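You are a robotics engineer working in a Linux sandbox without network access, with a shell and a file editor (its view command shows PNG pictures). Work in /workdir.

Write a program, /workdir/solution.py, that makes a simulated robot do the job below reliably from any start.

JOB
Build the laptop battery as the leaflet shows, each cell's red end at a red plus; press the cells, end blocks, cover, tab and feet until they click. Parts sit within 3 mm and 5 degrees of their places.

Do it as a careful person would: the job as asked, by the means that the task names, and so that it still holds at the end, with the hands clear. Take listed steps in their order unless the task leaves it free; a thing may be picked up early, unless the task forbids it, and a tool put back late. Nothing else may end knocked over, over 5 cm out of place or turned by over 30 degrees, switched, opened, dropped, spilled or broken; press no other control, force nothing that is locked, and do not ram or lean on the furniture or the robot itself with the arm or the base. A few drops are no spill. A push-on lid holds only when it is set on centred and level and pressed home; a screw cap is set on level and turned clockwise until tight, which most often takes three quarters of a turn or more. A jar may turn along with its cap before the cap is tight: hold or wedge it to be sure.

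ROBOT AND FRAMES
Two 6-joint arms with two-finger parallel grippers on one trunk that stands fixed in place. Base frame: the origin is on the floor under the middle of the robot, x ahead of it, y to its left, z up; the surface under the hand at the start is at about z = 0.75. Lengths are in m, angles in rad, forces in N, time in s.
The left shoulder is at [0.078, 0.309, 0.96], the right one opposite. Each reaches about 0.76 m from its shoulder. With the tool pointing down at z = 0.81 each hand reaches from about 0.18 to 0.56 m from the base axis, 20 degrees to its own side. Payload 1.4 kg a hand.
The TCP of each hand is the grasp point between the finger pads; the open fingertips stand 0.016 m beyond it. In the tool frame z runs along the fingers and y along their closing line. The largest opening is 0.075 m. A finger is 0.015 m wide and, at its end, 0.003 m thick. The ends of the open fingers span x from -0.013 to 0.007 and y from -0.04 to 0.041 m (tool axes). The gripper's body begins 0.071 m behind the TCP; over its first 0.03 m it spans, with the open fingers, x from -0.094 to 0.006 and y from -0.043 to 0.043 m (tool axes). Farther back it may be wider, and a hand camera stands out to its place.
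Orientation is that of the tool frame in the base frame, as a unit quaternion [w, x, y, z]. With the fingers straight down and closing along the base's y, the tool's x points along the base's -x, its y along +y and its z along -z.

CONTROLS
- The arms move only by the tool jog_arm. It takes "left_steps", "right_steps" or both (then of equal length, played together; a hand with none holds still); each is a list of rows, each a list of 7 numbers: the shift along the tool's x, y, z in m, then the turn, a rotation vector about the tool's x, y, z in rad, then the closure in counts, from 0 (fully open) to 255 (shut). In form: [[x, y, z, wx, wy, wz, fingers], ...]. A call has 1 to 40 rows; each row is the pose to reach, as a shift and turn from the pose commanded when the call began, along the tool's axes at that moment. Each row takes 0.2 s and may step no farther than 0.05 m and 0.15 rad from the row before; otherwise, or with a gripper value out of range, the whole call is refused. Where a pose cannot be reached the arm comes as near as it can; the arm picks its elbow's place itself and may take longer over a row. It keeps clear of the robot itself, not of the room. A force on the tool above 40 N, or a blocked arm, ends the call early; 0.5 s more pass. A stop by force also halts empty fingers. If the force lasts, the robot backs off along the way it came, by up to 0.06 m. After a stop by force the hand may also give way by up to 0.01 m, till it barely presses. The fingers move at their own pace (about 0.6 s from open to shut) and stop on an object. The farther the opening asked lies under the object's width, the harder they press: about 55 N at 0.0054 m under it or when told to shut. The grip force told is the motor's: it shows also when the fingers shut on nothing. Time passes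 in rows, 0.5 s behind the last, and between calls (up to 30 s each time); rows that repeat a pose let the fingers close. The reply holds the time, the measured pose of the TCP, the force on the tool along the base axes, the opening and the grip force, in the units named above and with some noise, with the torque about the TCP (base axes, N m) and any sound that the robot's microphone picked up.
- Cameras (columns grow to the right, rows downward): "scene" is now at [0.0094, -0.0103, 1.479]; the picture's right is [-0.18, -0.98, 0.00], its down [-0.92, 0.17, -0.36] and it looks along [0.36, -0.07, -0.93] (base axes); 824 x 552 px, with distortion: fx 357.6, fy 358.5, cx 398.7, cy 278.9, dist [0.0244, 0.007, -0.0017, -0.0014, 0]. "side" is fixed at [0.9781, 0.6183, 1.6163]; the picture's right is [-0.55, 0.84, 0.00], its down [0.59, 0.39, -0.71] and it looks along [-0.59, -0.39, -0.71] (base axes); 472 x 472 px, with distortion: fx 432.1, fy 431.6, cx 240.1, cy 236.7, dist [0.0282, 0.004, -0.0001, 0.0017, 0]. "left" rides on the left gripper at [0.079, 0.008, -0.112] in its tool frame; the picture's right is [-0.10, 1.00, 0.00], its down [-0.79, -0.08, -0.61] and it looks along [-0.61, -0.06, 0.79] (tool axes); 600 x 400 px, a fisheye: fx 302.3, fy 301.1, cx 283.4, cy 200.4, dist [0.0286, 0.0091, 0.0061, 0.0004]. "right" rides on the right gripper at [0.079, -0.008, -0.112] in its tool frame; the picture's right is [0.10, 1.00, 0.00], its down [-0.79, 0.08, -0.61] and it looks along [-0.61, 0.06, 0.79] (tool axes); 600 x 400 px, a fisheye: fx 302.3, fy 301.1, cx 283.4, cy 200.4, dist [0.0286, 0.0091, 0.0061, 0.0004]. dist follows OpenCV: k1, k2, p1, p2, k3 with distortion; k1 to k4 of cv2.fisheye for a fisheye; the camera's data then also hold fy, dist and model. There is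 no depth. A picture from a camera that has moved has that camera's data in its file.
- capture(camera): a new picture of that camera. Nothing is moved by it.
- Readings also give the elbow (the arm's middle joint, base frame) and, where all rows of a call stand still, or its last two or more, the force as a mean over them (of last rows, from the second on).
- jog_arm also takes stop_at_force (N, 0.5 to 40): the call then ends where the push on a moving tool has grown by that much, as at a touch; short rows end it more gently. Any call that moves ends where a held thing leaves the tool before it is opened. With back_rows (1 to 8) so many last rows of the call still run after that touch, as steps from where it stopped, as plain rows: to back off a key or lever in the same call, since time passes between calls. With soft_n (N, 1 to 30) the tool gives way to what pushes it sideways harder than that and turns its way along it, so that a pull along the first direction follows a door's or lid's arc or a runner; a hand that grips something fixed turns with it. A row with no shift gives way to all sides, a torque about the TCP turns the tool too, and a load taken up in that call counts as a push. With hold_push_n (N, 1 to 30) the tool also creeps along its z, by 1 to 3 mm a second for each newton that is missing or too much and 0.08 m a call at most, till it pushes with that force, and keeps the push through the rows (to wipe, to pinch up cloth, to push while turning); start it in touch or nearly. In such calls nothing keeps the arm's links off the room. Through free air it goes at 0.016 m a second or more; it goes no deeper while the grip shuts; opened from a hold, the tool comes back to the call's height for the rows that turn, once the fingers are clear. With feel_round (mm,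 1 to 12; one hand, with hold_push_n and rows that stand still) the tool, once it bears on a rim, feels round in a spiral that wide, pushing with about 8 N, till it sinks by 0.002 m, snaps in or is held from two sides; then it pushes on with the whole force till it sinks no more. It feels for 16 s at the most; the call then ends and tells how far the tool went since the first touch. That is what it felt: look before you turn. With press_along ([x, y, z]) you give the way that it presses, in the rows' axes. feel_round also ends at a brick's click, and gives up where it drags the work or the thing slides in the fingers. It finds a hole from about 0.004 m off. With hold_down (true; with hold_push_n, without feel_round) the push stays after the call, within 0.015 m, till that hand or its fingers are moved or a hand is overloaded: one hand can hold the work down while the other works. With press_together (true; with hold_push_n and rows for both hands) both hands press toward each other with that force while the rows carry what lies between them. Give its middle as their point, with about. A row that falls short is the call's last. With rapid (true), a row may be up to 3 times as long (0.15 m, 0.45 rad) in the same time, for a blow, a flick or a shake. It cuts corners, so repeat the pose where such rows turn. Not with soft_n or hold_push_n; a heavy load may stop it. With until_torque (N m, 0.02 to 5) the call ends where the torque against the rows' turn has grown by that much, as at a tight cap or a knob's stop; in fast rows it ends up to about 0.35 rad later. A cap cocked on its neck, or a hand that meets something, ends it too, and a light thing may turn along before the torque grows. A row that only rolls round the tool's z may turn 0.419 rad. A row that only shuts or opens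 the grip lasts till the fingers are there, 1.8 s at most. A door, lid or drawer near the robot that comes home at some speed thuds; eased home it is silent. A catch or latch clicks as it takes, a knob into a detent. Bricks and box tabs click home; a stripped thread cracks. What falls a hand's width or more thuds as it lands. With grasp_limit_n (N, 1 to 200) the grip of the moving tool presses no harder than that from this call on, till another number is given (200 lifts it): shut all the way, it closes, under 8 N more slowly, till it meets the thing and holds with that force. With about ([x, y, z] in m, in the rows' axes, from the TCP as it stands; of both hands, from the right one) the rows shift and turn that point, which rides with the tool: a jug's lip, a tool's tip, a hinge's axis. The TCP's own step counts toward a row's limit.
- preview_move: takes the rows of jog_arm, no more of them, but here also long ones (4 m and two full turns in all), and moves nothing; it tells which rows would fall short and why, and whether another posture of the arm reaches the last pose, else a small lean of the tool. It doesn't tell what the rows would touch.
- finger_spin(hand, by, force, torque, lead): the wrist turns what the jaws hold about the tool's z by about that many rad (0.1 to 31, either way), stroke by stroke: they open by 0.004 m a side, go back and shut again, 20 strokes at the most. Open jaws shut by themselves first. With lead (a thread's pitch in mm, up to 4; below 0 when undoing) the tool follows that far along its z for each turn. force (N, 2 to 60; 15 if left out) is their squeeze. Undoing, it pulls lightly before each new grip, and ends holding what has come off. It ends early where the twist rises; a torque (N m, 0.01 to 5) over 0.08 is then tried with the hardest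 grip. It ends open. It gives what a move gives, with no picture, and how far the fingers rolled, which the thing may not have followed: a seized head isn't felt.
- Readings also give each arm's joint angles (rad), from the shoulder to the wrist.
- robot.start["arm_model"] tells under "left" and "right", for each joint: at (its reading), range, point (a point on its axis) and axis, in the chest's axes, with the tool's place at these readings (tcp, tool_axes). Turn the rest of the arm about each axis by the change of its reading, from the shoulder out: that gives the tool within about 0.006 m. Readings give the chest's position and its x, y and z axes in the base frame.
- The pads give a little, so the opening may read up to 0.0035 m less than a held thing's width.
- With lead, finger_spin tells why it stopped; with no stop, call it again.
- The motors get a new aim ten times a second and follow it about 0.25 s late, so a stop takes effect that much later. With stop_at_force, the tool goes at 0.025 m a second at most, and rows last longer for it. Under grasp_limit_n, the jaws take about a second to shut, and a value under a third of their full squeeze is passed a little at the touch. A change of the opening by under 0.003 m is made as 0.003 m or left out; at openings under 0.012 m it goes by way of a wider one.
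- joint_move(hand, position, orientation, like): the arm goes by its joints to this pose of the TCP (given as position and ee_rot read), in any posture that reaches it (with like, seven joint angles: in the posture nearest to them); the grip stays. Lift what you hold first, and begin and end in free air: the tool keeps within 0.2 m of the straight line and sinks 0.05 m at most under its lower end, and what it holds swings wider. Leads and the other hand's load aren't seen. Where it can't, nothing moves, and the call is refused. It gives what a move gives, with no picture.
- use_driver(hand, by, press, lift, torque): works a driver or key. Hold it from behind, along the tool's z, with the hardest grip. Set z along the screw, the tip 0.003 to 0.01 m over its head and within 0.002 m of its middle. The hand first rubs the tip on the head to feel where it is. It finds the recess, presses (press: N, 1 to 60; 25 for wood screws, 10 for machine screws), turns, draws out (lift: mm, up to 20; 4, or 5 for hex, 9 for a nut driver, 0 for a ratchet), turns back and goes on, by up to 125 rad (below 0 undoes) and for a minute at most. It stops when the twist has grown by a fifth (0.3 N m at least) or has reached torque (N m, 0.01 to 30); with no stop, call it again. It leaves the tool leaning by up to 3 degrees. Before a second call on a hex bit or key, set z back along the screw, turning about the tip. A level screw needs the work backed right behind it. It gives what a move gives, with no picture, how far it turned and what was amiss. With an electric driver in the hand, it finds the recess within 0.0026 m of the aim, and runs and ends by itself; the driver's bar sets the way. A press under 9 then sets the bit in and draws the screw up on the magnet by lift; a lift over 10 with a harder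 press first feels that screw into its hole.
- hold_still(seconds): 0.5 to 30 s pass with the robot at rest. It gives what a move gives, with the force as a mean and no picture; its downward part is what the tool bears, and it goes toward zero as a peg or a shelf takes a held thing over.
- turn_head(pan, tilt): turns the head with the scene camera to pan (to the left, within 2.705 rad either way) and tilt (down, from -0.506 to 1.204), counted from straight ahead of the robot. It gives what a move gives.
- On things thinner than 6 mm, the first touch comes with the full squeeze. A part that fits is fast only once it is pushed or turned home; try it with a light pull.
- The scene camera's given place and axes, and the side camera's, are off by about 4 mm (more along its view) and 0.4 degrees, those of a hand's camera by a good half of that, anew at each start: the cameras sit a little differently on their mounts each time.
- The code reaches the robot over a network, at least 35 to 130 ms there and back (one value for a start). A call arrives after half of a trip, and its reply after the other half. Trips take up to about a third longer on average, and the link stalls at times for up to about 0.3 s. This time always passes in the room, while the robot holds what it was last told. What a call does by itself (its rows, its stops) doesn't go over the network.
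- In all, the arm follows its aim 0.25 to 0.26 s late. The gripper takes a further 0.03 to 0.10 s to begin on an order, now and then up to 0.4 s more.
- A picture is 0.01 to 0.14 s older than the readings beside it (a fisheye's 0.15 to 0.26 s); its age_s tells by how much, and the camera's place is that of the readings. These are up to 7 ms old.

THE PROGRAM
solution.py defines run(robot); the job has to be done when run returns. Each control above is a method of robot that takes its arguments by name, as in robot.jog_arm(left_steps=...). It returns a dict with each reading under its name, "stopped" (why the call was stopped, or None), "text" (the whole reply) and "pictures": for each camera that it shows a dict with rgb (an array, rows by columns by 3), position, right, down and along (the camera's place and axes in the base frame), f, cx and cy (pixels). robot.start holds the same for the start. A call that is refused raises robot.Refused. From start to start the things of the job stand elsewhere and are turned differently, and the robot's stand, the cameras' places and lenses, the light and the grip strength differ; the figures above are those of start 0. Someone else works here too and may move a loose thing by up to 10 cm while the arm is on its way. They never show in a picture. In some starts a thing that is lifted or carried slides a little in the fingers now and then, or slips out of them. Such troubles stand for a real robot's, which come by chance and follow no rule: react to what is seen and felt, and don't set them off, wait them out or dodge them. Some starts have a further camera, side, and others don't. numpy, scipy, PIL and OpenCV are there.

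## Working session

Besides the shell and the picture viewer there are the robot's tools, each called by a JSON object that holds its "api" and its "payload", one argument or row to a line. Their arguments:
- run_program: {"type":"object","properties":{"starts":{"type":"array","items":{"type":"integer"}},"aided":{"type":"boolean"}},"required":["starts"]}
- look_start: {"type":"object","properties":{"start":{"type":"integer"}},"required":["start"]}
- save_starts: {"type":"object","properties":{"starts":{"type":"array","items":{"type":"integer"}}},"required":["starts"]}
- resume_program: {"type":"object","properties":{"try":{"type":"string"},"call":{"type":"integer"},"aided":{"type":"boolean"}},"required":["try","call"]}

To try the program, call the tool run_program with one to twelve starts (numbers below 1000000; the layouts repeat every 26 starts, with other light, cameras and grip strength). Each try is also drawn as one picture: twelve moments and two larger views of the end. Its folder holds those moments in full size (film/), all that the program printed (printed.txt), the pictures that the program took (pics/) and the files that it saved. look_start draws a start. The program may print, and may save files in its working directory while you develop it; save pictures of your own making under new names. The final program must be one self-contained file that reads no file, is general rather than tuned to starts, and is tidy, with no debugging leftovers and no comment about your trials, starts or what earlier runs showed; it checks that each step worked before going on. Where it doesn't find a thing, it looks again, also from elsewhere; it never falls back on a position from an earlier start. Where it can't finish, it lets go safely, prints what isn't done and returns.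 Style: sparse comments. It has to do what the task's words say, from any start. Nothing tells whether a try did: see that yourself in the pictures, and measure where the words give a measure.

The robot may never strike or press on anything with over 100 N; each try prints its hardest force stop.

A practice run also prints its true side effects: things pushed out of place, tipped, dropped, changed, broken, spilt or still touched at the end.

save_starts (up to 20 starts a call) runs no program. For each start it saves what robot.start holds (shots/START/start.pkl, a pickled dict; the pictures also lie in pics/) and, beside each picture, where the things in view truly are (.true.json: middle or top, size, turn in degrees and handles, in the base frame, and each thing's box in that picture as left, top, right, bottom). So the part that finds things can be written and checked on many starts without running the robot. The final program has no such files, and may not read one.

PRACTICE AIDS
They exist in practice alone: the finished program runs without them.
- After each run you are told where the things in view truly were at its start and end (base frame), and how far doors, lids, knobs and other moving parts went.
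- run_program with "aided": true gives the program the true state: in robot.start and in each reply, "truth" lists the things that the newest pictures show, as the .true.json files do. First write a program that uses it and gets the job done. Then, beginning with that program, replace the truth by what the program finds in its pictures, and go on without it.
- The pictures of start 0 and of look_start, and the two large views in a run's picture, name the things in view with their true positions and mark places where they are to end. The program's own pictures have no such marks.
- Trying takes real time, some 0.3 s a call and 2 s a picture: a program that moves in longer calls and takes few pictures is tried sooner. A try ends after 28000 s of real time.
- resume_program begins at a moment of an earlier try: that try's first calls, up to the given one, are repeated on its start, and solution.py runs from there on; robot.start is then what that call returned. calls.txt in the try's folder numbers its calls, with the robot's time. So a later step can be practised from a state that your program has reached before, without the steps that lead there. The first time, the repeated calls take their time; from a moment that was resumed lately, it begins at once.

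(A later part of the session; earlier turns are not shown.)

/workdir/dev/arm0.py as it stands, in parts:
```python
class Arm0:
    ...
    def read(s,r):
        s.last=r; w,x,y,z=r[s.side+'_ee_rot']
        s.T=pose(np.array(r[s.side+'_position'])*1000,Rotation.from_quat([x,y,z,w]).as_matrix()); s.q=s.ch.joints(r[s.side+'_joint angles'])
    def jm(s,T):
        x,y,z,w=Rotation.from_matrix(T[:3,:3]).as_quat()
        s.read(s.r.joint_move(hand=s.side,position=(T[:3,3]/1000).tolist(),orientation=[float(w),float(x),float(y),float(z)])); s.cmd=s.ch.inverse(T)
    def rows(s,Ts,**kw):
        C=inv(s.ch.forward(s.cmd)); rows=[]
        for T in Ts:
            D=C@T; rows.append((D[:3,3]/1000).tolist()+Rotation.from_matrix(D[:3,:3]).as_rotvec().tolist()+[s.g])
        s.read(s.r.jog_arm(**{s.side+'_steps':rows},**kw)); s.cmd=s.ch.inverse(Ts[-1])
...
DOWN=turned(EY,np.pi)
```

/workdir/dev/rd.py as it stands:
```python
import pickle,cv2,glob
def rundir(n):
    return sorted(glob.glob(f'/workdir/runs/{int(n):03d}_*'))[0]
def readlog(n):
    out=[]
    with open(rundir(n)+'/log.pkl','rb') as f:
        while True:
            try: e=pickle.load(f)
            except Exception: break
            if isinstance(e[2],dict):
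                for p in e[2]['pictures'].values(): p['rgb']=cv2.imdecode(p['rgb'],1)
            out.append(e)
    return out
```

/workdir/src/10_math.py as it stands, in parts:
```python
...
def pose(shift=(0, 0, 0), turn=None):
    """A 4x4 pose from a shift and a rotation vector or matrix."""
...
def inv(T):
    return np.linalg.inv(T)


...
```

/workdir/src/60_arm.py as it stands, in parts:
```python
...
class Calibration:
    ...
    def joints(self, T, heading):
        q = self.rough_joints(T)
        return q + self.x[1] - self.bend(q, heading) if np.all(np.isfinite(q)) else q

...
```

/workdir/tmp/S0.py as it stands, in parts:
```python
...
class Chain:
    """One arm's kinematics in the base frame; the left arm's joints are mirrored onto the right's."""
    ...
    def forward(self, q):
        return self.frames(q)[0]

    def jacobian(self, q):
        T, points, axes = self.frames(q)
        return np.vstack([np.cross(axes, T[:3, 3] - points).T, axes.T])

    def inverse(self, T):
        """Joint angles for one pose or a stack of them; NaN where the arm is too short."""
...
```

```bash
cd /workdir && export OMP_NUM_THREADS=1; head -6 runs/013_start7/printed.txt; python3 - <<'E'
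import sys; sys.path+=['dev']
from geo import *
np.set_printoptions(precision=1)
L=readlog(13); C={}; last=L[0][2]
for i,(n,k,r) in enumerate(L):
    if n=='joint_move': w,x,y,z=k['orientation']; C[k['hand']]=pose(np.array(k['position'])*1000,Rotation.from_quat([x,y,z,w]).as_matrix())
    if n=='jog_arm':
        s='right'; ch=Chain(s); Ts=[C[s]@pose(np.array(a[:3])*1000,a[3:6]) for a in k[s+'_steps']]; C[s]=Ts[-1]
        q=ch.joints(r[s+'_joint angles']); Q=ch.inverse(np.array(Ts))
        if 60<=i<75 or i>=146: print(i,'cmd',Q[-1][3:]*1000,'cmd-q',((Q[-1]-q)*1000),'tau/kp',ch.jacobian(q).T@np.r_[np.array(r['right_ft_force'])/1000,r['right_torque']]*-1000/[80,80,80,10,10,10],np.array(r['right_position'])*1000-ch.forward(q)[:3,3])
E
```

```text
all 0.024 0.004 t 2.6 mean [ 0.3  1.  12.9 -3.1 -0.1  1.7] sd [1.8 5.2 7.8 5.  2.4 2.2] pos [-2.7 -1.3 -4.5] [1.0, 0.98, 2.19]
all 0.024 0.008 t 2.0 mean [ 3.4 -0.1 12.6 -3.8  1.   2.5] sd [1.8 4.5 7.8 4.3 1.4 1.9] pos [-2.9  0.1 -3.4] [0.72, 1.16, 1.75]
all 0.048 0.004 t 3.8 mean [ 0.6  1.9  5.7  0.1 -0.3  0.7] sd [1.  2.8 3.1 2.1 1.6 1.6] pos [-1.7 -0.6 -2.8] [0.52, 0.47, 1.52]
all 0.048 0.008 t 2.6 mean [ 1.8  1.5  4.1  2.1 -0.7  0.2] sd [1.1 3.8 5.4 2.3 1.4 2.4] pos [-2.2 -0.1 -2.3] [0.65, 0.57, 1.02]
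all 0.048 0.016 t 2.0 mean [ 2.2  5.3  5.3  5.2 -2.  -0.5] sd [ 2.9  6.4 13.8  6.   1.8  4.2] pos [-3.6 -0.4 -4.6] [1.57, 1.97, 1.24]
all- 0.048 0.008 t 2.7 mean [ 2.2 -2.8 10.9 -6.6  0.1  0.1] sd [1.1 4.7 7.  5.6 1.3 2.1] pos [-1.5  0.4 -1.7] [0.65, 1.05, 1.0]
60 cmd [ 940.9 -256.8 -784.6] cmd-q [ 0.   0.   1.  -7.1 12.   9.4] tau/kp [  6.3  12.2  17.2 100.5  -9.3  22. ] [ 0.1  0.  -0.4]
61 cmd [ 933.2 -253.1 -786.8] cmd-q [ -0.    0.   -1.  -19.8  13.7  11.2] tau/kp [ -0.7  -9.3 -15.2 -99.7  10.5  -6.3] [ 0.1  0.  -0.4]
62 cmd [ 934.4 -247.6 -784.9] cmd-q [ -0.    0.   -1.  -11.6  12.2   9.1] tau/kp [ 2.9  4.5  9.1 60.7 -3.6 16.9] [-0.3 -0.  -0.5]
63 cmd [ 946.4 -251.5 -792.2] cmd-q [ -0.    0.   -1.  -15.6  13.3   8.8] tau/kp [ -2.9 -11.3 -14.  -79.3  13.3  -1.8] [-0.5 -0.1 -0.6]
64 cmd [ 936.1 -255.8 -795.7] cmd-q [-0.   0.  -1.  -2.9 13.   9.3] tau/kp [ -0.7  13.1  20.3 123.2   8.5  18.5] [-0.1 -0.1 -0.5]
65 cmd [ 933.7 -249.8 -789.7] cmd-q [-2.   0.  -1.  -3.3 10.  11.3] tau/kp [-5.4  4.5  8.  52.5 19.3 11.4] [-0.2 -0.3 -0.5]
66 cmd [ 943.6 -255.7 -790.4] cmd-q [ -0.    0.   -5.  -16.4  15.1   8.6] tau/kp [  -0.2  -12.3  -22.8 -156.     6.4  -15.5] [-0.2 -0.3 -0.7]
67 cmd [ 935.1 -241.9 -793.4] cmd-q [  1.    0.   -5.  -17.9  16.9  11.6] tau/kp [  -3.2  -17.7  -20.5 -111.4    9.3  -12.2] [-0.2 -0.  -0.6]
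68 cmd [ 939.5 -243.8 -785.1] cmd-q [ -0.    0.   -6.  -11.5  11.    8.9] tau/kp [ 0.5  5.9  7.4 38.3  5.3 10.4] [-0.2  0.3 -0.2]
69 cmd [ 946.6 -243.8 -793.1] cmd-q [ -2.    0.    1.  -20.4   8.    7.9] tau/kp [  -5.1  -17.6  -32.6 -222.8   15.1  -26.4] [-0.2 -0.2 -1. ]
70 cmd [ 938.3 -253.8 -781. ] cmd-q [ -0.    0.    1.  -23.7  13.   13. ] tau/kp [  -4.1  -22.8  -37.4 -242.9   10.9  -27. ] [ 0.   0.1 -0.8]
71 cmd [ 947.9 -252.8 -782.7] cmd-q [ -0.    0.  -13.    1.9  11.    8.3] tau/kp [  0.1   9.9  19.8 134.4   2.2  23.1] [-0.  -0.  -0.2]
72 cmd [ 943.5 -241.3 -786.8] cmd-q [ -2.    0.  -12.  -14.5  10.5   7.2] tau/kp [  0.1  -7.2 -12.3 -82.    4.6  -8.7] [ 0.3  0.1 -0.2]
73 cmd [ 946.2 -246.9 -790.3] cmd-q [  1.    0.   -3.  -13.8  12.9  12.7] tau/kp [  1.9   1.   -1.5 -20.6   1.2   5.3] [-0.2  0.3 -0.4]
74 cmd [ 934.7 -247.8 -787.4] cmd-q [ 1.   0.  -3.  -9.3 14.  15.6] tau/kp [  0.5  -2.8  -3.3 -20.5   3.9   2.8] [-0.1  0.1 -0.8]
146 cmd [939.3  53.7 517. ] cmd-q [  5.   -9.   -2.  -11.7  17.5  13. ] tau/kp [ 0.4 -2.   0.1  8.8  0.7  5.9] [-0.3  0.3  0.1]
147 cmd [945.5  53.1 514.7] cmd-q [  3.   -9.   -2.  -12.5  10.9  10.7] tau/kp [ 1.8  4.   8.9 41.2  1.1  1.4] [-0.1  0.   0.1]
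148 cmd [932.   63.1 508.8] cmd-q [  3.   -9.   -2.  -10.   12.9  11.8] tau/kp [  3.9  -3.   -2.9 -11.7 -11.8  12.7] [-0.1 -0.   0. ]
149 cmd [942.  61. 507.] cmd-q [  3.   -9.   -2.  -11.    8.7   8. ] tau/kp [ 0.3 -2.2  3.  28.6  8.   1.5] [-0.3 -0.  -0.3]
150 cmd [943.3  60.2 516.8] cmd-q [  3.   -9.   -2.  -11.7  13.   12.8] tau/kp [  5.7  -1.7   4.2  35.7 -16.    7.7] [0.2 0.1 0. ]
151 cmd [932.4  63.5 510.6] cmd-q [  3.   -9.   -2.  -13.6  11.3   7.6] tau/kp [ 3.1 -6.1 -2.5  6.8 -6.5  6. ] [-0.  -0.3  0.1]
152 cmd [938.   64.4 515.3] cmd-q [  2.   -9.   -2.  -13.   10.2   7.3] tau/kp [-1.9 -4.  -0.4 12.2 11.8  2.4] [ 0.1 -0.2 -0.1]
153 cmd [940.3  61.3 518.2] cmd-q [  3.   -9.   -2.  -22.7  12.1  14.2] tau/kp [ -2.2 -10.4 -14.4 -56.5   9.   10.1] [-0.1  0.3 -0. ]
154 cmd [933.4  60.2 508.7] cmd-q [  3.   -9.   -2.  -14.6  18.    9.7] tau/kp [ 1.4 -1.5 -1.4 -8.7  0.3  9.1] [ 0.1 -0.2  0.2]
155 cmd [939.6  62.3 516.3] cmd-q [  3.   -9.   -2.  -15.4  10.1  13.3] tau/kp [  0.   -1.7  -3.1 -20.2   3.5  11.3] [-0.1  0.1  0.1]
156 cmd [937.4  65.2 516.2] cmd-q [  2.   -9.   -2.  -13.6  13.    6.2] tau/kp [  5.   -2.8   3.8  39.3 -15.7   5.7] [-0.1 -0.4  0.1]
157 cmd [936.7  68.5 514.3] cmd-q [  3.   -9.   -2.  -14.3  11.3   8.3] tau/kp [ 1.7 -6.4 -4.5 -6.8 -2.7  7.2] [-0.3  0.1  0.2]
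158 cmd [941.1  58.7 511.3] cmd-q [ 2.  -9.  -2.  -7.9  9.5  8.3] tau/kp [ 0.8  0.6  4.9 28.5  4.9  6.2] [-0.4 -0.3  0. ]
159 cmd [932.   60.7 513.7] cmd-q [  3.   -9.   -2.  -14.   13.5  14.7] tau/kp [ 2.  -3.5  0.5 18.2 -1.7  6.2] [ 0.1 -0.1  0.2]
160 cmd [945.4  59.2 517. ] cmd-q [  2.   -9.   -2.  -10.6  14.    9. ] tau/kp [ 0.3 -1.1  6.4 48.7  0.9  3. ] [-0.  -0.4 -0. ]
161 cmd [939.   63.5 504.2] cmd-q [  3.   -9.   -2.  -14.   14.3  14.2] tau/kp [ 0.1 -2.6  1.2 15.2  2.5  7. ] [ 0.  -0.2 -0. ]
162 cmd [943.3  63.9 516.3] cmd-q [  5.   -9.   -2.  -12.7  16.7  13.3] tau/kp [-4.8 -0.2  1.   4.1 25.2 -2.7] [-0.  -0.1 -0.1]
163 cmd [937.7  62.1 512.1] cmd-q [  3.   -9.   -2.  -10.3  16.9  15.1] tau/kp [ 1.2 -1.7 -1.8 -8.2 -1.2 10.1] [-0.1 -0.   0.1]
164 cmd [934.   63.9 510.4] cmd-q [  3.   -9.   -2.  -12.   14.7  11.4] tau/kp [  0.9  -6.2  -7.  -27.1  -0.1   8.3] [-0.3 -0.2  0. ]
165 cmd [932.7  68.4 512.4] cmd-q [ 3.  -9.  -2.  -8.3 12.2 13.4] tau/kp [ 1.  -2.9  6.2 56.1  3.8  3.9] [-0.1 -0.1  0. ]
166 cmd [941.   55.  514.3] cmd-q [  3.   -9.   -2.  -14.   11.8  11.3] tau/kp [ 0.  -5.5 -1.8  9.4  2.3  6.5] [ 0.1 -0.1  0.2]
167 cmd [947.   63.1 507.6] cmd-q [  3.   -9.   -2.  -11.   12.9   8.6] tau/kp [ 1.  -3.1 -0.1 10.4  0.6  3.9] [-0.1  0.3  0. ]
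168 cmd [937.5  63.5 519. ] cmd-q [  0.   -9.   -2.  -15.5  11.3   6. ] tau/kp [ -1.5  -8.9  -9.7 -31.4   9.8  10.2] [ 0.  -0.6  0.1]
169 cmd [945.2  66.7 505.7] cmd-q [  2.   -9.   -2.  -10.8  12.5   8.7] tau/kp [ 0.3 -0.5  2.8 20.9  0.8  4.7] [-0.3 -0.2  0.1]
170 cmd [933.2  63.9 516.8] cmd-q [  2.   -9.   -2.  -15.8  11.7  12.8] tau/kp [  0.3  -7.3 -10.6 -48.2   0.5   7.7] [-0.2  0.4 -0.2]
171 cmd [932.3  62.  517.7] cmd-q [  2.   -9.   -2.  -11.7  12.8  11.7] tau/kp [ 1.4 -1.8  2.5 21.2 -2.3  7.4] [ 0.1  0.1 -0.1]
172 cmd [938.1  53.2 517.2] cmd-q [ -0.   -9.   -2.  -16.9  11.    7.2] tau/kp [ 2.3 -4.4 -2.   3.  -5.7 10.1] [ 0.4 -0.2 -0.1]
173 cmd [945.6  57.7 508.3] cmd-q [ 2.  -9.  -2.  -0.4 14.5 12.3] tau/kp [ -1.9   6.1  19.2 110.4  14.8  -5.7] [-0.1 -0.2  0. ]
```

```bash
cd /workdir && cat > tmp/exp_m.py <<'E'
def run(robot):
    np.set_printoptions(suppress=True,precision=1,linewidth=200)
    L=Arm0(robot,'left');R=Arm0(robot,'right')
    L.jm(pose((200,430,1000))@DOWN)
    band=np.array([7,27,12,10,11,12])*1e-3; h=np.array([1,1,1,-1,1,1.])
    q0=np.array([.6,.93,.95,.95,-.26,-.8])
    R.jm(R.ch.forward(q0))
    def watch(name):
        out=[]
        for k in range(9):
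            out.append(f"{(R.q-q0)[2]*1000:.0f},{(R.q-q0)[3]*1000:.0f}/{R.last['right_ft_force'][0]:.0f}"); R.read(robot.hold_still(seconds=.5))
        print(name,' '.join(out))
    watch('jm')
    for mask in (np.array([0,0,0,1,1,1]),np.ones(6)):
      for relax in (1,0):
        for run,v in ((.024,.002),(.024,.008),(.024,.008),(.048,.016)):
            q=q0; d=h*mask
            R.rows([R.ch.forward(x) for x in [q,q-d*(run+band),q-d*(run+band)]+list(np.linspace(q-d*(run-band),q+d*band,int(run/v)+1)[1:])+[q+d*band]*(2-relax)+[q]*(1-relax)],rapid=True); watch(f'{mask[0]} relax{1-relax} {run} {v}')
E
cat src/10_math.py src/20_kin.py dev/arm0.py tmp/exp_m.py dev/logwrap.py > solution.py
```

```text
(no output)
```

{"api": "run_program", "payload": {
  "starts": [7],
  "aided": true
}}

```text
start 7: the program ran to its end; ended at 217 s after 171 calls; force stops 0; side effects: none; picture: runs/014_start7/film.png
truly, at the start (base frame, m): red protection board middle [0.419, -0.426, 0.759], turned 10.0 degrees; yellow thermal cutout middle [0.493, -0.105, 0.765], turned -157.0 degrees; green round cell middle [0.345, 0.212, 0.769], turned -95.0 degrees; green round cell middle [0.337, 0.116, 0.769], turned 85.0 degrees; green round cell middle [0.403, 0.207, 0.769], turned 85.0 degrees; green round cell middle [0.395, 0.112, 0.769], turned -95.0 degrees; green round cell middle [0.495, 0.187, 0.769], turned 81.0 degrees; green round cell middle [0.453, 0.107, 0.769], turned -95.0 degrees; blue contact block middle [0.292, -0.406, 0.757], turned 22.0 degrees; white charge gauge middle [0.252, -0.192, 0.757], turned -13.0 degrees; black battery cover middle [0.322, -0.065, 0.768], turned -95.0 degrees; orange release tab middle [0.275, -0.274, 0.765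], turned -66.0 degrees; grey battery foot middle [0.266, -0.347, 0.765], turned 95.0 degrees; grey battery foot middle [0.494, -0.158, 0.755], turned 12.0 degrees; battery mat board middle [0.38, -0.07, 0.758], turned -95.0 degrees; grey battery shell middle [0.42, -0.073, 0.768], turned -95.0 degrees
truly, at the end (base frame, m): red protection board middle [0.419, -0.426, 0.759], turned 10.0 degrees; yellow thermal cutout middle [0.493, -0.105, 0.765], turned -157.0 degrees; green round cell middle [0.345, 0.212, 0.769], turned -95.0 degrees; green round cell middle [0.337, 0.116, 0.769], turned 85.0 degrees; green round cell middle [0.403, 0.207, 0.769], turned 85.0 degrees; green round cell middle [0.395, 0.112, 0.769], turned -95.0 degrees; green round cell middle [0.495, 0.187, 0.769], turned 81.0 degrees; green round cell middle [0.453, 0.107, 0.769], turned -95.0 degrees; blue contact block middle [0.292, -0.406, 0.757], turned 22.0 degrees; white charge gauge middle [0.252, -0.192, 0.757], turned -13.0 degrees; black battery cover middle [0.322, -0.065, 0.768], turned -95.0 degrees; orange release tab middle [0.275, -0.274, 0.765], turned -66.0 degrees; grey battery foot middle [0.266, -0.347, 0.765], turned 95.0 degrees; grey battery foot middle [0.494, -0.158, 0.755], turned 12.0 degrees; esc key middle [0.548, 0.002, 0.774], slid to -0.0 (shut 0.0, open 0.002); f one key middle [0.55, 0.018, 0.774], slid to -0.0 (shut 0.0, open 0.002)
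truly, parts that move: esc key slides from 0 (shut) to 2 (open) mm: -0 at the start, -0 to -0 on the way, -0 at the end; f one key slides from 0 (shut) to 2 (open) mm: -0 at the start, -0 to -0 on the way, -0 at the end
jm 19,33/-8 8,17/-6 8,17/-7 8,17/-6 8,17/-6 8,17/-5 8,17/-6 8,17/-7 8,17/-6
0 relax0 0.024 0.002 3,-2/2 3,-2/0 3,-2/0 3,-2/1 3,-2/0 3,-2/-0 3,-2/0 3,-2/-0 3,-2/-0
0 relax0 0.024 0.008 1,6/-2 1,6/-3 1,6/-2 1,6/-3 1,6/-3 1,6/-2 1,6/-2 1,6/-2 1,6/-2
0 relax0 0.024 0.008 1,5/-1 1,5/-1 1,5/-2 1,5/-2 1,5/-3 1,5/-2 1,5/-2 1,5/-1 1,5/-1
0 relax0 0.048 0.016 3,3/-1 3,3/-1 3,3/-1 3,3/-1 3,3/-2 3,3/-1 3,3/0 3,3/-1 3,3/-1
0 relax1 0.024 0.002 3,6/1 3,6/1 3,6/1 3,6/1 3,6/1 3,6/1 3,6/2 3,6/3 3,6/1
0 relax1 0.024 0.008 -8,6/-9 -9,6/-9 -9,6/-9 -9,6/-8 -9,6/-8 -9,6/-9 -9,6/-8 -9,6/-9 -9,6/-9
0 relax1 0.024 0.008 -4,6/-2 -4,6/-2 -4,6/-2 -4,6/-2 -4,6/-2 -4,6/-2 -4,6/-2 -4,6/-2 -4,6/-2
0 relax1 0.048 0.016 -2,-1/0 -2,-1/0 -2,-1/-1 -2,-1/0 -2,-1/1 -2,-1/0 -2,-1/0 -2,-1/0 -2,-1/0
1.0 relax0 0.024 0.002 22,-11/-7 22,-11/-6 22,-11/-6 22,-11/-7 22,-11/-6 22,-11/-6 22,-11/-6 22,-11/-6 22,-11/-6
1.0 relax0 0.024 0.008 13,1/-2 13,1/-2 13,1/-2 13,1/-1 13,1/-2 13,1/-2 13,1/-2 13,1/-1 13,1/-1
1.0 relax0 0.024 0.008 6,-1/0 6,-1/0 6,-1/1 6,-1/0 6,-1/0 6,-1/1 6,-1/-1 6,-1/0 6,-1/-0
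1.0 relax0 0.048 0.016 3,6/1 3,6/0 3,6/0 3,6/0 3,6/1 3,6/1 3,6/0 3,6/1 3,6/1
1.0 relax1 0.024 0.002 6,-1/-5 6,-1/5 6,-1/5 6,-1/5 6,-1/4 6,-1/5 6,-1/7 6,-1/6 6,-1/5
1.0 relax1 0.024 0.008 17,-6/-7 13,-6/-3 13,-6/-2 13,-6/-2 13,-6/-3 13,-6/-2 13,-6/-2 13,-6/-3 13,-6/-2
1.0 relax1 0.024 0.008 8,-4/-4 8,-4/-5 8,-4/-5 8,-4/-4 8,-4/-5 8,-4/-6 8,-4/-5 8,-4/-4 8,-4/-5
1.0 relax1 0.048 0.016 -2,5/-7 -2,5/-6 -2,5/-7 -2,5/-8 -2,5/-7 -2,5/-7 -2,5/-7 -2,5/-7 -2,5/-7
calls 171 real s 134 cpu s 0
```

```bash
cd /workdir && export OMP_NUM_THREADS=1; python3 - <<'E'
import sys; sys.path+=['dev']
from geo import *
for run,idx in ((6,(34,36,38,40)),(11,(15,16,17,28,30,31,32,51,52,53,66,68))):
  L=readlog(run)
  for i in idx:
    r=L[i][2]; print(run,i,np.abs(np.array(L[i][1]['right_steps'])[:,:6]).max().round(4),r['right_ft_force'],r['right_torque'],r['right_joint angles'],r['right_position'])
# regress force on joint errors
L=readlog(13); C={}; X=[];Y=[]
for i,(n,k,r) in enumerate(L):
    if n=='joint_move': w,x,y,z=k['orientation']; C[k['hand']]=pose(np.array(k['position'])*1000,Rotation.from_quat([x,y,z,w]).as_matrix())
    if n=='jog_arm':
        s='right'; ch=Chain(s); a=k[s+'_steps'][-1]; C[s]=C[s]@pose(np.array(a[:3])*1000,a[3:6])
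        q=ch.joints(r[s+'_joint angles']); X.append(np.r_[(ch.inverse(C[s])-q)*1000,1]); Y.append(np.r_[r['right_ft_force'],r['right_torque']])
X=np.array(X);Y=np.array(Y)
for sl in (slice(0,85),slice(85,None)):
    B=np.linalg.lstsq(X[sl],Y[sl],rcond=None)[0]; print((B.T*[[1]]*np.array([1,1,1,100,100,100])[:,None]),'res',(Y[sl]-X[sl]@B).std(0),'tot',Y[sl].std(0))
for q in (np.array([.6,.93,.95,.95,-.26,-.8]),np.array([.3,.55,1.6,.95,.05,.5])):
    J=ch.jacobian(q)/np.array([1000]*3+[1]*3)[:,None]; print(-np.linalg.inv(J.T)*np.array([80,80,80,10,10,10])/1000*np.array([1,1,1,100,100,100])[:,None])
E
```

```text
6 34 0.5242 [2.7, 2.2, 1.9] [-0.09, 0.02, 0.08] [0.424, 0.553, 0.0, 1.855, 0.733, 1.581, 0.915] [0.3564, -0.1294, 0.8018]
6 36 0.0 [2.0, 1.2, 0.2] [-0.08, 0.02, 0.05] [0.424, 0.553, 0.0, 1.859, 0.731, 1.581, 0.918] [0.3559, -0.1297, 0.8013]
6 38 0.0 [1.7, 2.2, 1.5] [-0.09, 0.01, 0.04] [0.424, 0.553, 0.0, 1.859, 0.731, 1.581, 0.918] [0.3559, -0.1297, 0.8013]
6 40 0.0 [1.6, 1.7, 0.8] [-0.08, 0.01, 0.0] [0.424, 0.553, 0.0, 1.859, 0.731, 1.581, 0.918] [0.3559, -0.1297, 0.8013]
11 15 0.0175 [0.0, 0.0, 2.5] [0.11, 0.04, -0.06] [-0.211, 0.545, 0.0, 2.009, 0.464, 1.901, 1.147] [0.4039, -0.3901, 0.7708]
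11 16 0.0 [0.9, 0.8, 3.8] [0.08, 0.02, -0.07] [-0.211, 0.545, 0.0, 2.012, 0.459, 1.906, 1.147] [0.403, -0.3908, 0.7702]
11 17 0.0 [0.9, -0.2, 3.0] [0.11, 0.04, -0.05] [-0.211, 0.545, 0.0, 2.012, 0.459, 1.906, 1.147] [0.403, -0.3908, 0.7702]
11 28 0.1034 [0.9, -0.6, 3.0] [-0.02, 0.04, 0.09] [0.723, 1.035, 0.0, 0.988, 0.852, 1.29, -0.806] [0.4462, 0.0608, 0.7995]
11 30 0.0 [-5.7, -4.8, 2.0] [0.03, -0.02, 0.09] [0.723, 1.042, 0.0, 0.986, 0.852, 1.29, -0.806] [0.4455, 0.06, 0.7963]
11 31 0.0471 [0.4, -0.8, -3.6] [0.08, -0.08, 0.03] [0.723, 1.019, 0.0, 0.951, 0.909, 1.29, -0.805] [0.4453, 0.0603, 0.8158]
11 32 0.0 [2.6, 1.6, -3.5] [0.08, -0.02, 0.07] [0.723, 1.019, 0.0, 0.946, 0.916, 1.29, -0.805] [0.4452, 0.0601, 0.8169]
11 51 0.0155 [0.4, -1.3, 2.4] [0.05, 0.11, 0.05] [0.12, 0.497, 0.0, 2.084, 0.579, 1.58, 0.148] [0.3361, -0.2617, 0.777]
11 52 0.0 [1.5, -0.3, 3.3] [0.0, 0.0, 0.03] [0.12, 0.499, 0.0, 2.086, 0.576, 1.581, 0.148] [0.3362, -0.2617, 0.776]
11 53 0.0 [0.7, -0.8, 3.2] [0.02, 0.03, 0.0] [0.12, 0.499, 0.0, 2.086, 0.576, 1.581, 0.148] [0.3362, -0.2617, 0.776]
11 66 0.0856 [0.8, -0.6, 3.0] [-0.07, 0.02, 0.08] [0.618, 0.775, 0.0, 1.497, 0.89, 1.555, 0.614] [0.3615, -0.0516, 0.7973]
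11 68 0.0 [0.3, -0.9, 3.3] [-0.09, 0.06, 0.02] [0.618, 0.775, 0.0, 1.497, 0.89, 1.553, 0.614] [0.3612, -0.0514, 0.7973]
[[-0.5  -0.05  0.28  0.15  0.06  0.05  1.34]
 [-0.29 -0.06  0.18  0.1   0.01  0.05  1.11]
 [-0.03  0.06  0.09  0.01  0.01 -0.05  0.94]
 [-0.    0.01  0.01  0.16  0.06  0.09  0.72]
 [-0.31  0.06  0.03 -0.31  0.09  0.09  1.72]
 [-0.52  0.12  0.03 -0.04  0.18  0.14  3.6 ]] res [2.93 1.91 0.86 0.03 0.03 0.02] tot [3.73 2.52 1.38 0.03 0.04 0.02]
[[-0.07 -0.1   0.2   0.05 -0.14  0.11  1.52]
 [-0.05 -0.05  0.07  0.01 -0.03  0.03 -0.18]
 [-0.05  0.06  0.15  0.06 -0.02  0.05  0.73]
 [ 0.1   0.   -0.1   0.07 -0.03  0.03  5.28]
 [-0.33 -0.    0.23 -0.2  -0.17  0.2   7.42]
 [-0.47  0.09 -0.01 -0.03  0.06  0.26  3.8 ]] res [1.46 0.68 0.49 0.02 0.02 0.02] tot [2.16 0.99 1.61 0.02 0.04 0.02]
[[  0.09  -0.39   0.72  -0.04   0.     0.01]
 [ -0.13  -0.25   0.45  -0.02  -0.01  -0.02]
 [ -0.     0.03   0.26  -0.04  -0.     0.  ]
 [  2.22   6.17 -12.5    1.35   0.87   0.01]
 [  1.52  -9.11  17.75  -1.91   0.6    0.01]
 [  0.36  -1.41   2.79  -0.44   0.32   1.03]]
[[ 0.06 -0.28  0.44 -0.02  0.    0.01]
 [-0.19 -0.09  0.14 -0.01 -0.   -0.02]
 [-0.    0.1   0.17 -0.03 -0.    0.  ]
 [ 3.23  2.09 -3.44  0.48  0.97  0.36]
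 [ 1.   -7.08 10.14 -1.33  0.3   0.11]
 [-0.63 -0.27  0.43  0.03  0.04  0.92]]
```

```bash
cd /workdir && cat > tmp/exp_m.py <<'E'
def run(robot):
    np.set_printoptions(suppress=True,precision=1,linewidth=200)
    L=Arm0(robot,'left');R=Arm0(robot,'right')
    L.jm(pose((200,430,1000))@DOWN)
    band=np.array([7,27,12,10,11,12])*1e-3; h=np.array([1,1,1,-1,1,1.])
    q0=np.array([.6,.93,.95,.95,-.26,-.8])
    R.jm(R.ch.forward(q0)); R.jm(R.ch.forward(q0)); R.read(robot.hold_still(seconds=1))
    def show(n):
        R.read(robot.hold_still(seconds=1)); print(n,((R.cmd-q0)*1000).round(),((R.q-q0)*1000).round(),R.last['right_ft_force'],R.last['right_torque'])
    def to(q,n=1): R.rows([R.ch.forward(q)]*n)
    show('jm'); q0=R.q.copy()
    for k in range(5): to(q0); show('zero')
    for j in (1,2,3):
        for d in (2,4,6,6,6,0,0,-6,-6,0): to(q0+np.eye(6)[j]*d/1000); show(j)
    for k in range(4):
        R.rows([R.ch.forward(q0+np.eye(6)[5]*d) for d in (.1,0)]); show('j6')
    for k in range(4):
        R.jm(R.ch.forward(q0+np.eye(6)[5]*.1*(k%2))); show('jm')
E
cat src/10_math.py src/20_kin.py dev/arm0.py tmp/exp_m.py dev/logwrap.py > solution.py
```

```text
(no output)
```

{"api": "run_program", "payload": {
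  "starts": [7],
  "aided": true
}}

```text
start 7: the program ran to its end; ended at 113 s after 91 calls; force stops 0; side effects: none; picture: runs/015_start7/film.png
truly, at the start (base frame, m): red protection board middle [0.419, -0.426, 0.759], turned 10.0 degrees; yellow thermal cutout middle [0.493, -0.105, 0.765], turned -157.0 degrees; green round cell middle [0.345, 0.212, 0.769], turned -95.0 degrees; green round cell middle [0.337, 0.116, 0.769], turned 85.0 degrees; green round cell middle [0.403, 0.207, 0.769], turned 85.0 degrees; green round cell middle [0.395, 0.112, 0.769], turned -95.0 degrees; green round cell middle [0.495, 0.187, 0.769], turned 81.0 degrees; green round cell middle [0.453, 0.107, 0.769], turned -95.0 degrees; blue contact block middle [0.292, -0.406, 0.757], turned 22.0 degrees; white charge gauge middle [0.252, -0.192, 0.757], turned -13.0 degrees; black battery cover middle [0.322, -0.065, 0.768], turned -95.0 degrees; orange release tab middle [0.275, -0.274, 0.765], turned -66.0 degrees; grey battery foot middle [0.266, -0.347, 0.765], turned 95.0 degrees; grey battery foot middle [0.494, -0.158, 0.755], turned 12.0 degrees; battery mat board middle [0.38, -0.07, 0.758], turned -95.0 degrees; grey battery shell middle [0.42, -0.073, 0.768], turned -95.0 degrees
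truly, at the end (base frame, m): red protection board middle [0.419, -0.426, 0.759], turned 10.0 degrees; yellow thermal cutout middle [0.493, -0.105, 0.765], turned -157.0 degrees; green round cell middle [0.345, 0.212, 0.769], turned -95.0 degrees; green round cell middle [0.337, 0.116, 0.769], turned 85.0 degrees; green round cell middle [0.403, 0.207, 0.769], turned 85.0 degrees; green round cell middle [0.395, 0.112, 0.769], turned -95.0 degrees; green round cell middle [0.495, 0.187, 0.769], turned 81.0 degrees; green round cell middle [0.453, 0.107, 0.769], turned -95.0 degrees; blue contact block middle [0.292, -0.406, 0.757], turned 22.0 degrees; white charge gauge middle [0.252, -0.192, 0.757], turned -13.0 degrees; black battery cover middle [0.322, -0.065, 0.768], turned -95.0 degrees; orange release tab middle [0.275, -0.274, 0.765], turned -66.0 degrees; grey battery foot middle [0.266, -0.347, 0.765], turned 95.0 degrees; grey battery foot middle [0.494, -0.158, 0.755], turned 12.0 degrees; esc key middle [0.548, 0.002, 0.774], slid to -0.0 (shut 0.0, open 0.002); f one key middle [0.55, 0.018, 0.774], slid to -0.0 (shut 0.0, open 0.002)
truly, parts that move: esc key slides from 0 (shut) to 2 (open) mm: -0 at the start, -0 to -0 on the way, -0 at the end; f one key slides from 0 (shut) to 2 (open) mm: -0 at the start, -0 to -0 on the way, -0 at the end
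0, 1.2] [-0.05, 0.05, 0.01]
2 [ 0.  0.  4. -0. -0. -0.] [ 2.  0. -5.  5.  1.  2.] [4.1, 1.9, 1.1] [-0.03, 0.01, -0.01]
2 [-0.  0.  6. -0. -0. -0.] [2. 0. 2. 3. 1. 2.] [-2.1, -0.9, -0.4] [-0.03, -0.01, 0.02]
2 [-0.  0.  6. -0. -0. -0.] [2. 0. 2. 3. 1. 2.] [-1.3, -0.6, 0.3] [0.0, 0.03, -0.01]
2 [-0.  0.  6. -0. -0. -0.] [2. 0. 2. 3. 1. 2.] [-0.5, -0.6, -0.3] [0.01, -0.01, -0.04]
2 [-0.  0.  0. -0. -0. -0.] [ 2.  0. -3.  3.  1.  2.] [-3.2, -2.7, -0.7] [0.03, -0.06, -0.02]
2 [-0.  0.  0. -0. -0. -0.] [ 2.  0. -3.  3.  1.  2.] [-3.2, -1.4, -0.7] [-0.01, -0.04, -0.02]
2 [ 0.  0. -6.  0. -0. -0.] [ 2.  0. -9.  5.  1.  2.] [-4.5, -2.8, -0.7] [0.03, -0.02, 0.0]
2 [ 0.  0. -6.  0. -0. -0.] [ 2.  0. -9.  5.  1.  2.] [-4.2, -1.7, 0.3] [0.03, -0.01, -0.02]
2 [-0.  0.  0. -0. -0. -0.] [ 3.  0. -3.  3.  1.  2.] [4.5, 2.9, 1.5] [-0.03, 0.09, 0.02]
3 [-0.  0.  0.  2. -0. -0.] [ 3.  0. -3.  3.  1.  2.] [5.7, 3.4, 2.1] [-0.05, 0.04, 0.0]
3 [-0.  0.  0.  4. -0. -0.] [ 2.  0. 11.  0.  1.  2.] [2.5, 1.1, 0.9] [-0.05, 0.05, -0.01]
3 [-0.  0.  0.  6. -0. -0.] [3. 0. 7. 2. 1. 2.] [-6.6, -4.7, -1.8] [0.02, -0.04, 0.05]
3 [-0.  0.  0.  6. -0. -0.] [3. 0. 7. 2. 1. 2.] [-6.8, -4.6, -2.7] [0.05, -0.03, 0.02]
3 [-0.  0.  0.  6. -0. -0.] [3. 0. 7. 2. 1. 2.] [-6.2, -3.4, -2.1] [0.07, -0.07, 0.01]
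3 [-0.  0.  0. -0. -0. -0.] [3. 0. 4. 3. 1. 2.] [3.2, 3.4, 0.6] [-0.06, 0.06, 0.01]
3 [-0.  0.  0. -0. -0. -0.] [3. 0. 4. 3. 1. 2.] [4.3, 2.8, 1.1] [-0.05, 0.07, 0.01]
3 [ 0.  0.  0. -6. -0.  0.] [3. 0. 4. 3. 1. 2.] [-3.0, -1.4, 0.1] [-0.02, -0.03, 0.01]
3 [ 0.  0.  0. -6. -0.  0.] [3. 0. 4. 3. 1. 2.] [-2.1, -1.7, -0.9] [-0.03, 0.05, -0.02]
3 [-0.  0.  0. -0. -0. -0.] [ 2. -2.  5.  2.  1.  2.] [6.7, 3.5, 2.1] [-0.06, 0.07, -0.01]
j6 [-0.  0.  0. -0. -0. -0.] [ 3.  0.  5.  2.  1. 16.] [0.4, -0.4, -0.9] [0.01, 0.04, -0.02]
j6 [-0.  0.  0. -0. -0. -0.] [2. 0. 5. 2. 1. 9.] [-2.5, -1.4, -0.4] [-0.03, 0.0, -0.07]
j6 [-0.  0.  0. -0. -0. -0.] [ 2.  0.  5.  2.  1. 12.] [-6.2, -4.1, -0.9] [0.04, -0.06, -0.05]
j6 [-0.  0.  0. -0. -0. -0.] [ 2.  0.  5.  2.  1. 14.] [-3.8, -3.2, -2.1] [0.05, 0.02, -0.04]
jm [-0.  0.  0. -0. -0. -0.] [ 2.  0.  5.  2.  1. 12.] [-2.8, -1.7, -0.4] [0.02, 0.03, 0.0]
jm [  0.   0.   0.  -0.  -0. 100.] [ 2.  0.  5.  2.  1. 86.] [-1.3, -0.8, -0.8] [0.0, -0.02, 0.08]
jm [-0.  0.  0. -0. -0. -0.] [ 2.  0.  5.  2.  1. 11.] [-3.6, -1.2, -0.2] [0.01, 0.0, -0.06]
jm [  0.   0.   0.  -0.  -0. 100.] [ 2.  0.  5.  2.  1. 86.] [-0.7, 0.0, -0.3] [-0.04, -0.05, 0.06]
calls 91 real s 68 cpu s 0
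```

```bash
cd /workdir && head -26 runs/015*/printed.txt | tr -s ' '
```

```text
jm [ 0. -0. 0. -0. 0. 0.] [ 4. -8. 15. 10. 14. 11.] [-5.0, -2.2, -0.6] [-0.11, 0.05, -0.07]
zero [-0. 0. 0. -0. -0. -0.] [2. 0. 0. 2. 1. 2.] [-6.7, -4.2, -0.8] [0.05, -0.06, 0.01]
zero [-0. 0. 0. -0. -0. -0.] [2. 0. 0. 2. 1. 2.] [-6.4, -3.7, -1.6] [-0.02, -0.08, 0.0]
zero [-0. 0. 0. -0. -0. -0.] [2. 0. 0. 2. 1. 2.] [-6.4, -4.1, -1.7] [0.03, -0.04, -0.02]
zero [-0. 0. 0. -0. -0. -0.] [2. 0. 0. 2. 1. 2.] [-6.2, -3.3, -1.7] [0.03, -0.04, 0.04]
zero [-0. 0. 0. -0. -0. -0.] [2. 0. 0. 2. 1. 2.] [-6.7, -4.2, -1.7] [0.01, -0.05, -0.01]
1 [-0. 2. 0. -0. 0. 0.] [2. 0. 0. 2. 1. 2.] [-0.5, -0.4, -0.1] [-0.02, -0.02, -0.01]
1 [-0. 4. 0. 0. -0. -0.] [0. 0. 0. 0. 1. 2.] [3.1, 2.6, 1.5] [-0.07, 0.06, -0.01]
1 [-0. 6. 0. 0. 0. -0.] [0. 0. 0. 0. 1. 2.] [3.1, 2.6, 2.0] [-0.03, 0.05, 0.01]
1 [-0. 6. 0. 0. 0. -0.] [0. 0. 0. 0. 1. 2.] [3.2, 1.7, 1.5] [-0.07, 0.05, -0.02]
1 [-0. 6. 0. 0. 0. -0.] [0. 0. 0. 0. 1. 2.] [2.6, 2.6, 1.0] [-0.05, 0.05, -0.03]
1 [-0. 0. 0. -0. -0. -0.] [2. 0. 0. 2. 1. 2.] [-2.0, -1.1, 0.0] [-0.01, 0.0, -0.03]
1 [-0. 0. 0. -0. -0. -0.] [2. 0. 0. 2. 1. 2.] [-2.2, -1.0, 0.2] [-0.01, 0.0, 0.01]
1 [-0. -6. 0. -0. 0. -0.] [ 2. 0. -5. 5. 1. 2.] [-7.9, -4.4, -2.4] [0.07, -0.08, 0.0]
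1 [-0. -6. 0. -0. 0. -0.] [ 2. 0. -5. 5. 1. 2.] [-6.6, -4.4, -2.2] [0.02, -0.08, -0.03]
1 [-0. 0. 0. -0. -0. -0.] [ 2. 0. -5. 5. 1. 2.] [-1.1, -0.8, 0.7] [0.01, 0.0, 0.01]
2 [-0. 0. 2. 0. -0. -0.] [ 2. 0. -5. 5. 1. 2.] [3.3, 2.0, 1.2] [-0.05, 0.05, 0.01]
2 [ 0. 0. 4. -0. -0. -0.] [ 2. 0. -5. 5. 1. 2.] [4.1, 1.9, 1.1] [-0.03, 0.01, -0.01]
2 [-0. 0. 6. -0. -0. -0.] [2. 0. 2. 3. 1. 2.] [-2.1, -0.9, -0.4] [-0.03, -0.01, 0.02]
2 [-0. 0. 6. -0. -0. -0.] [2. 0. 2. 3. 1. 2.] [-1.3, -0.6, 0.3] [0.0, 0.03, -0.01]
2 [-0. 0. 6. -0. -0. -0.] [2. 0. 2. 3. 1. 2.] [-0.5, -0.6, -0.3] [0.01, -0.01, -0.04]
2 [-0. 0. 0. -0. -0. -0.] [ 2. 0. -3. 3. 1. 2.] [-3.2, -2.7, -0.7] [0.03, -0.06, -0.02]
2 [-0. 0. 0. -0. -0. -0.] [ 2. 0. -3. 3. 1. 2.] [-3.2, -1.4, -0.7] [-0.01, -0.04, -0.02]
2 [ 0. 0. -6. 0. -0. -0.] [ 2. 0. -9. 5. 1. 2.] [-4.5, -2.8, -0.7] [0.03, -0.02, 0.0]
2 [ 0. 0. -6. 0. -0. -0.] [ 2. 0. -9. 5. 1. 2.] [-4.2, -1.7, 0.3] [0.03, -0.01, -0.02]
2 [-0. 0. 0. -0. -0. -0.] [ 3. 0. -3. 3. 1. 2.] [4.5, 2.9, 1.5] [-0.03, 0.09, 0.02]
```

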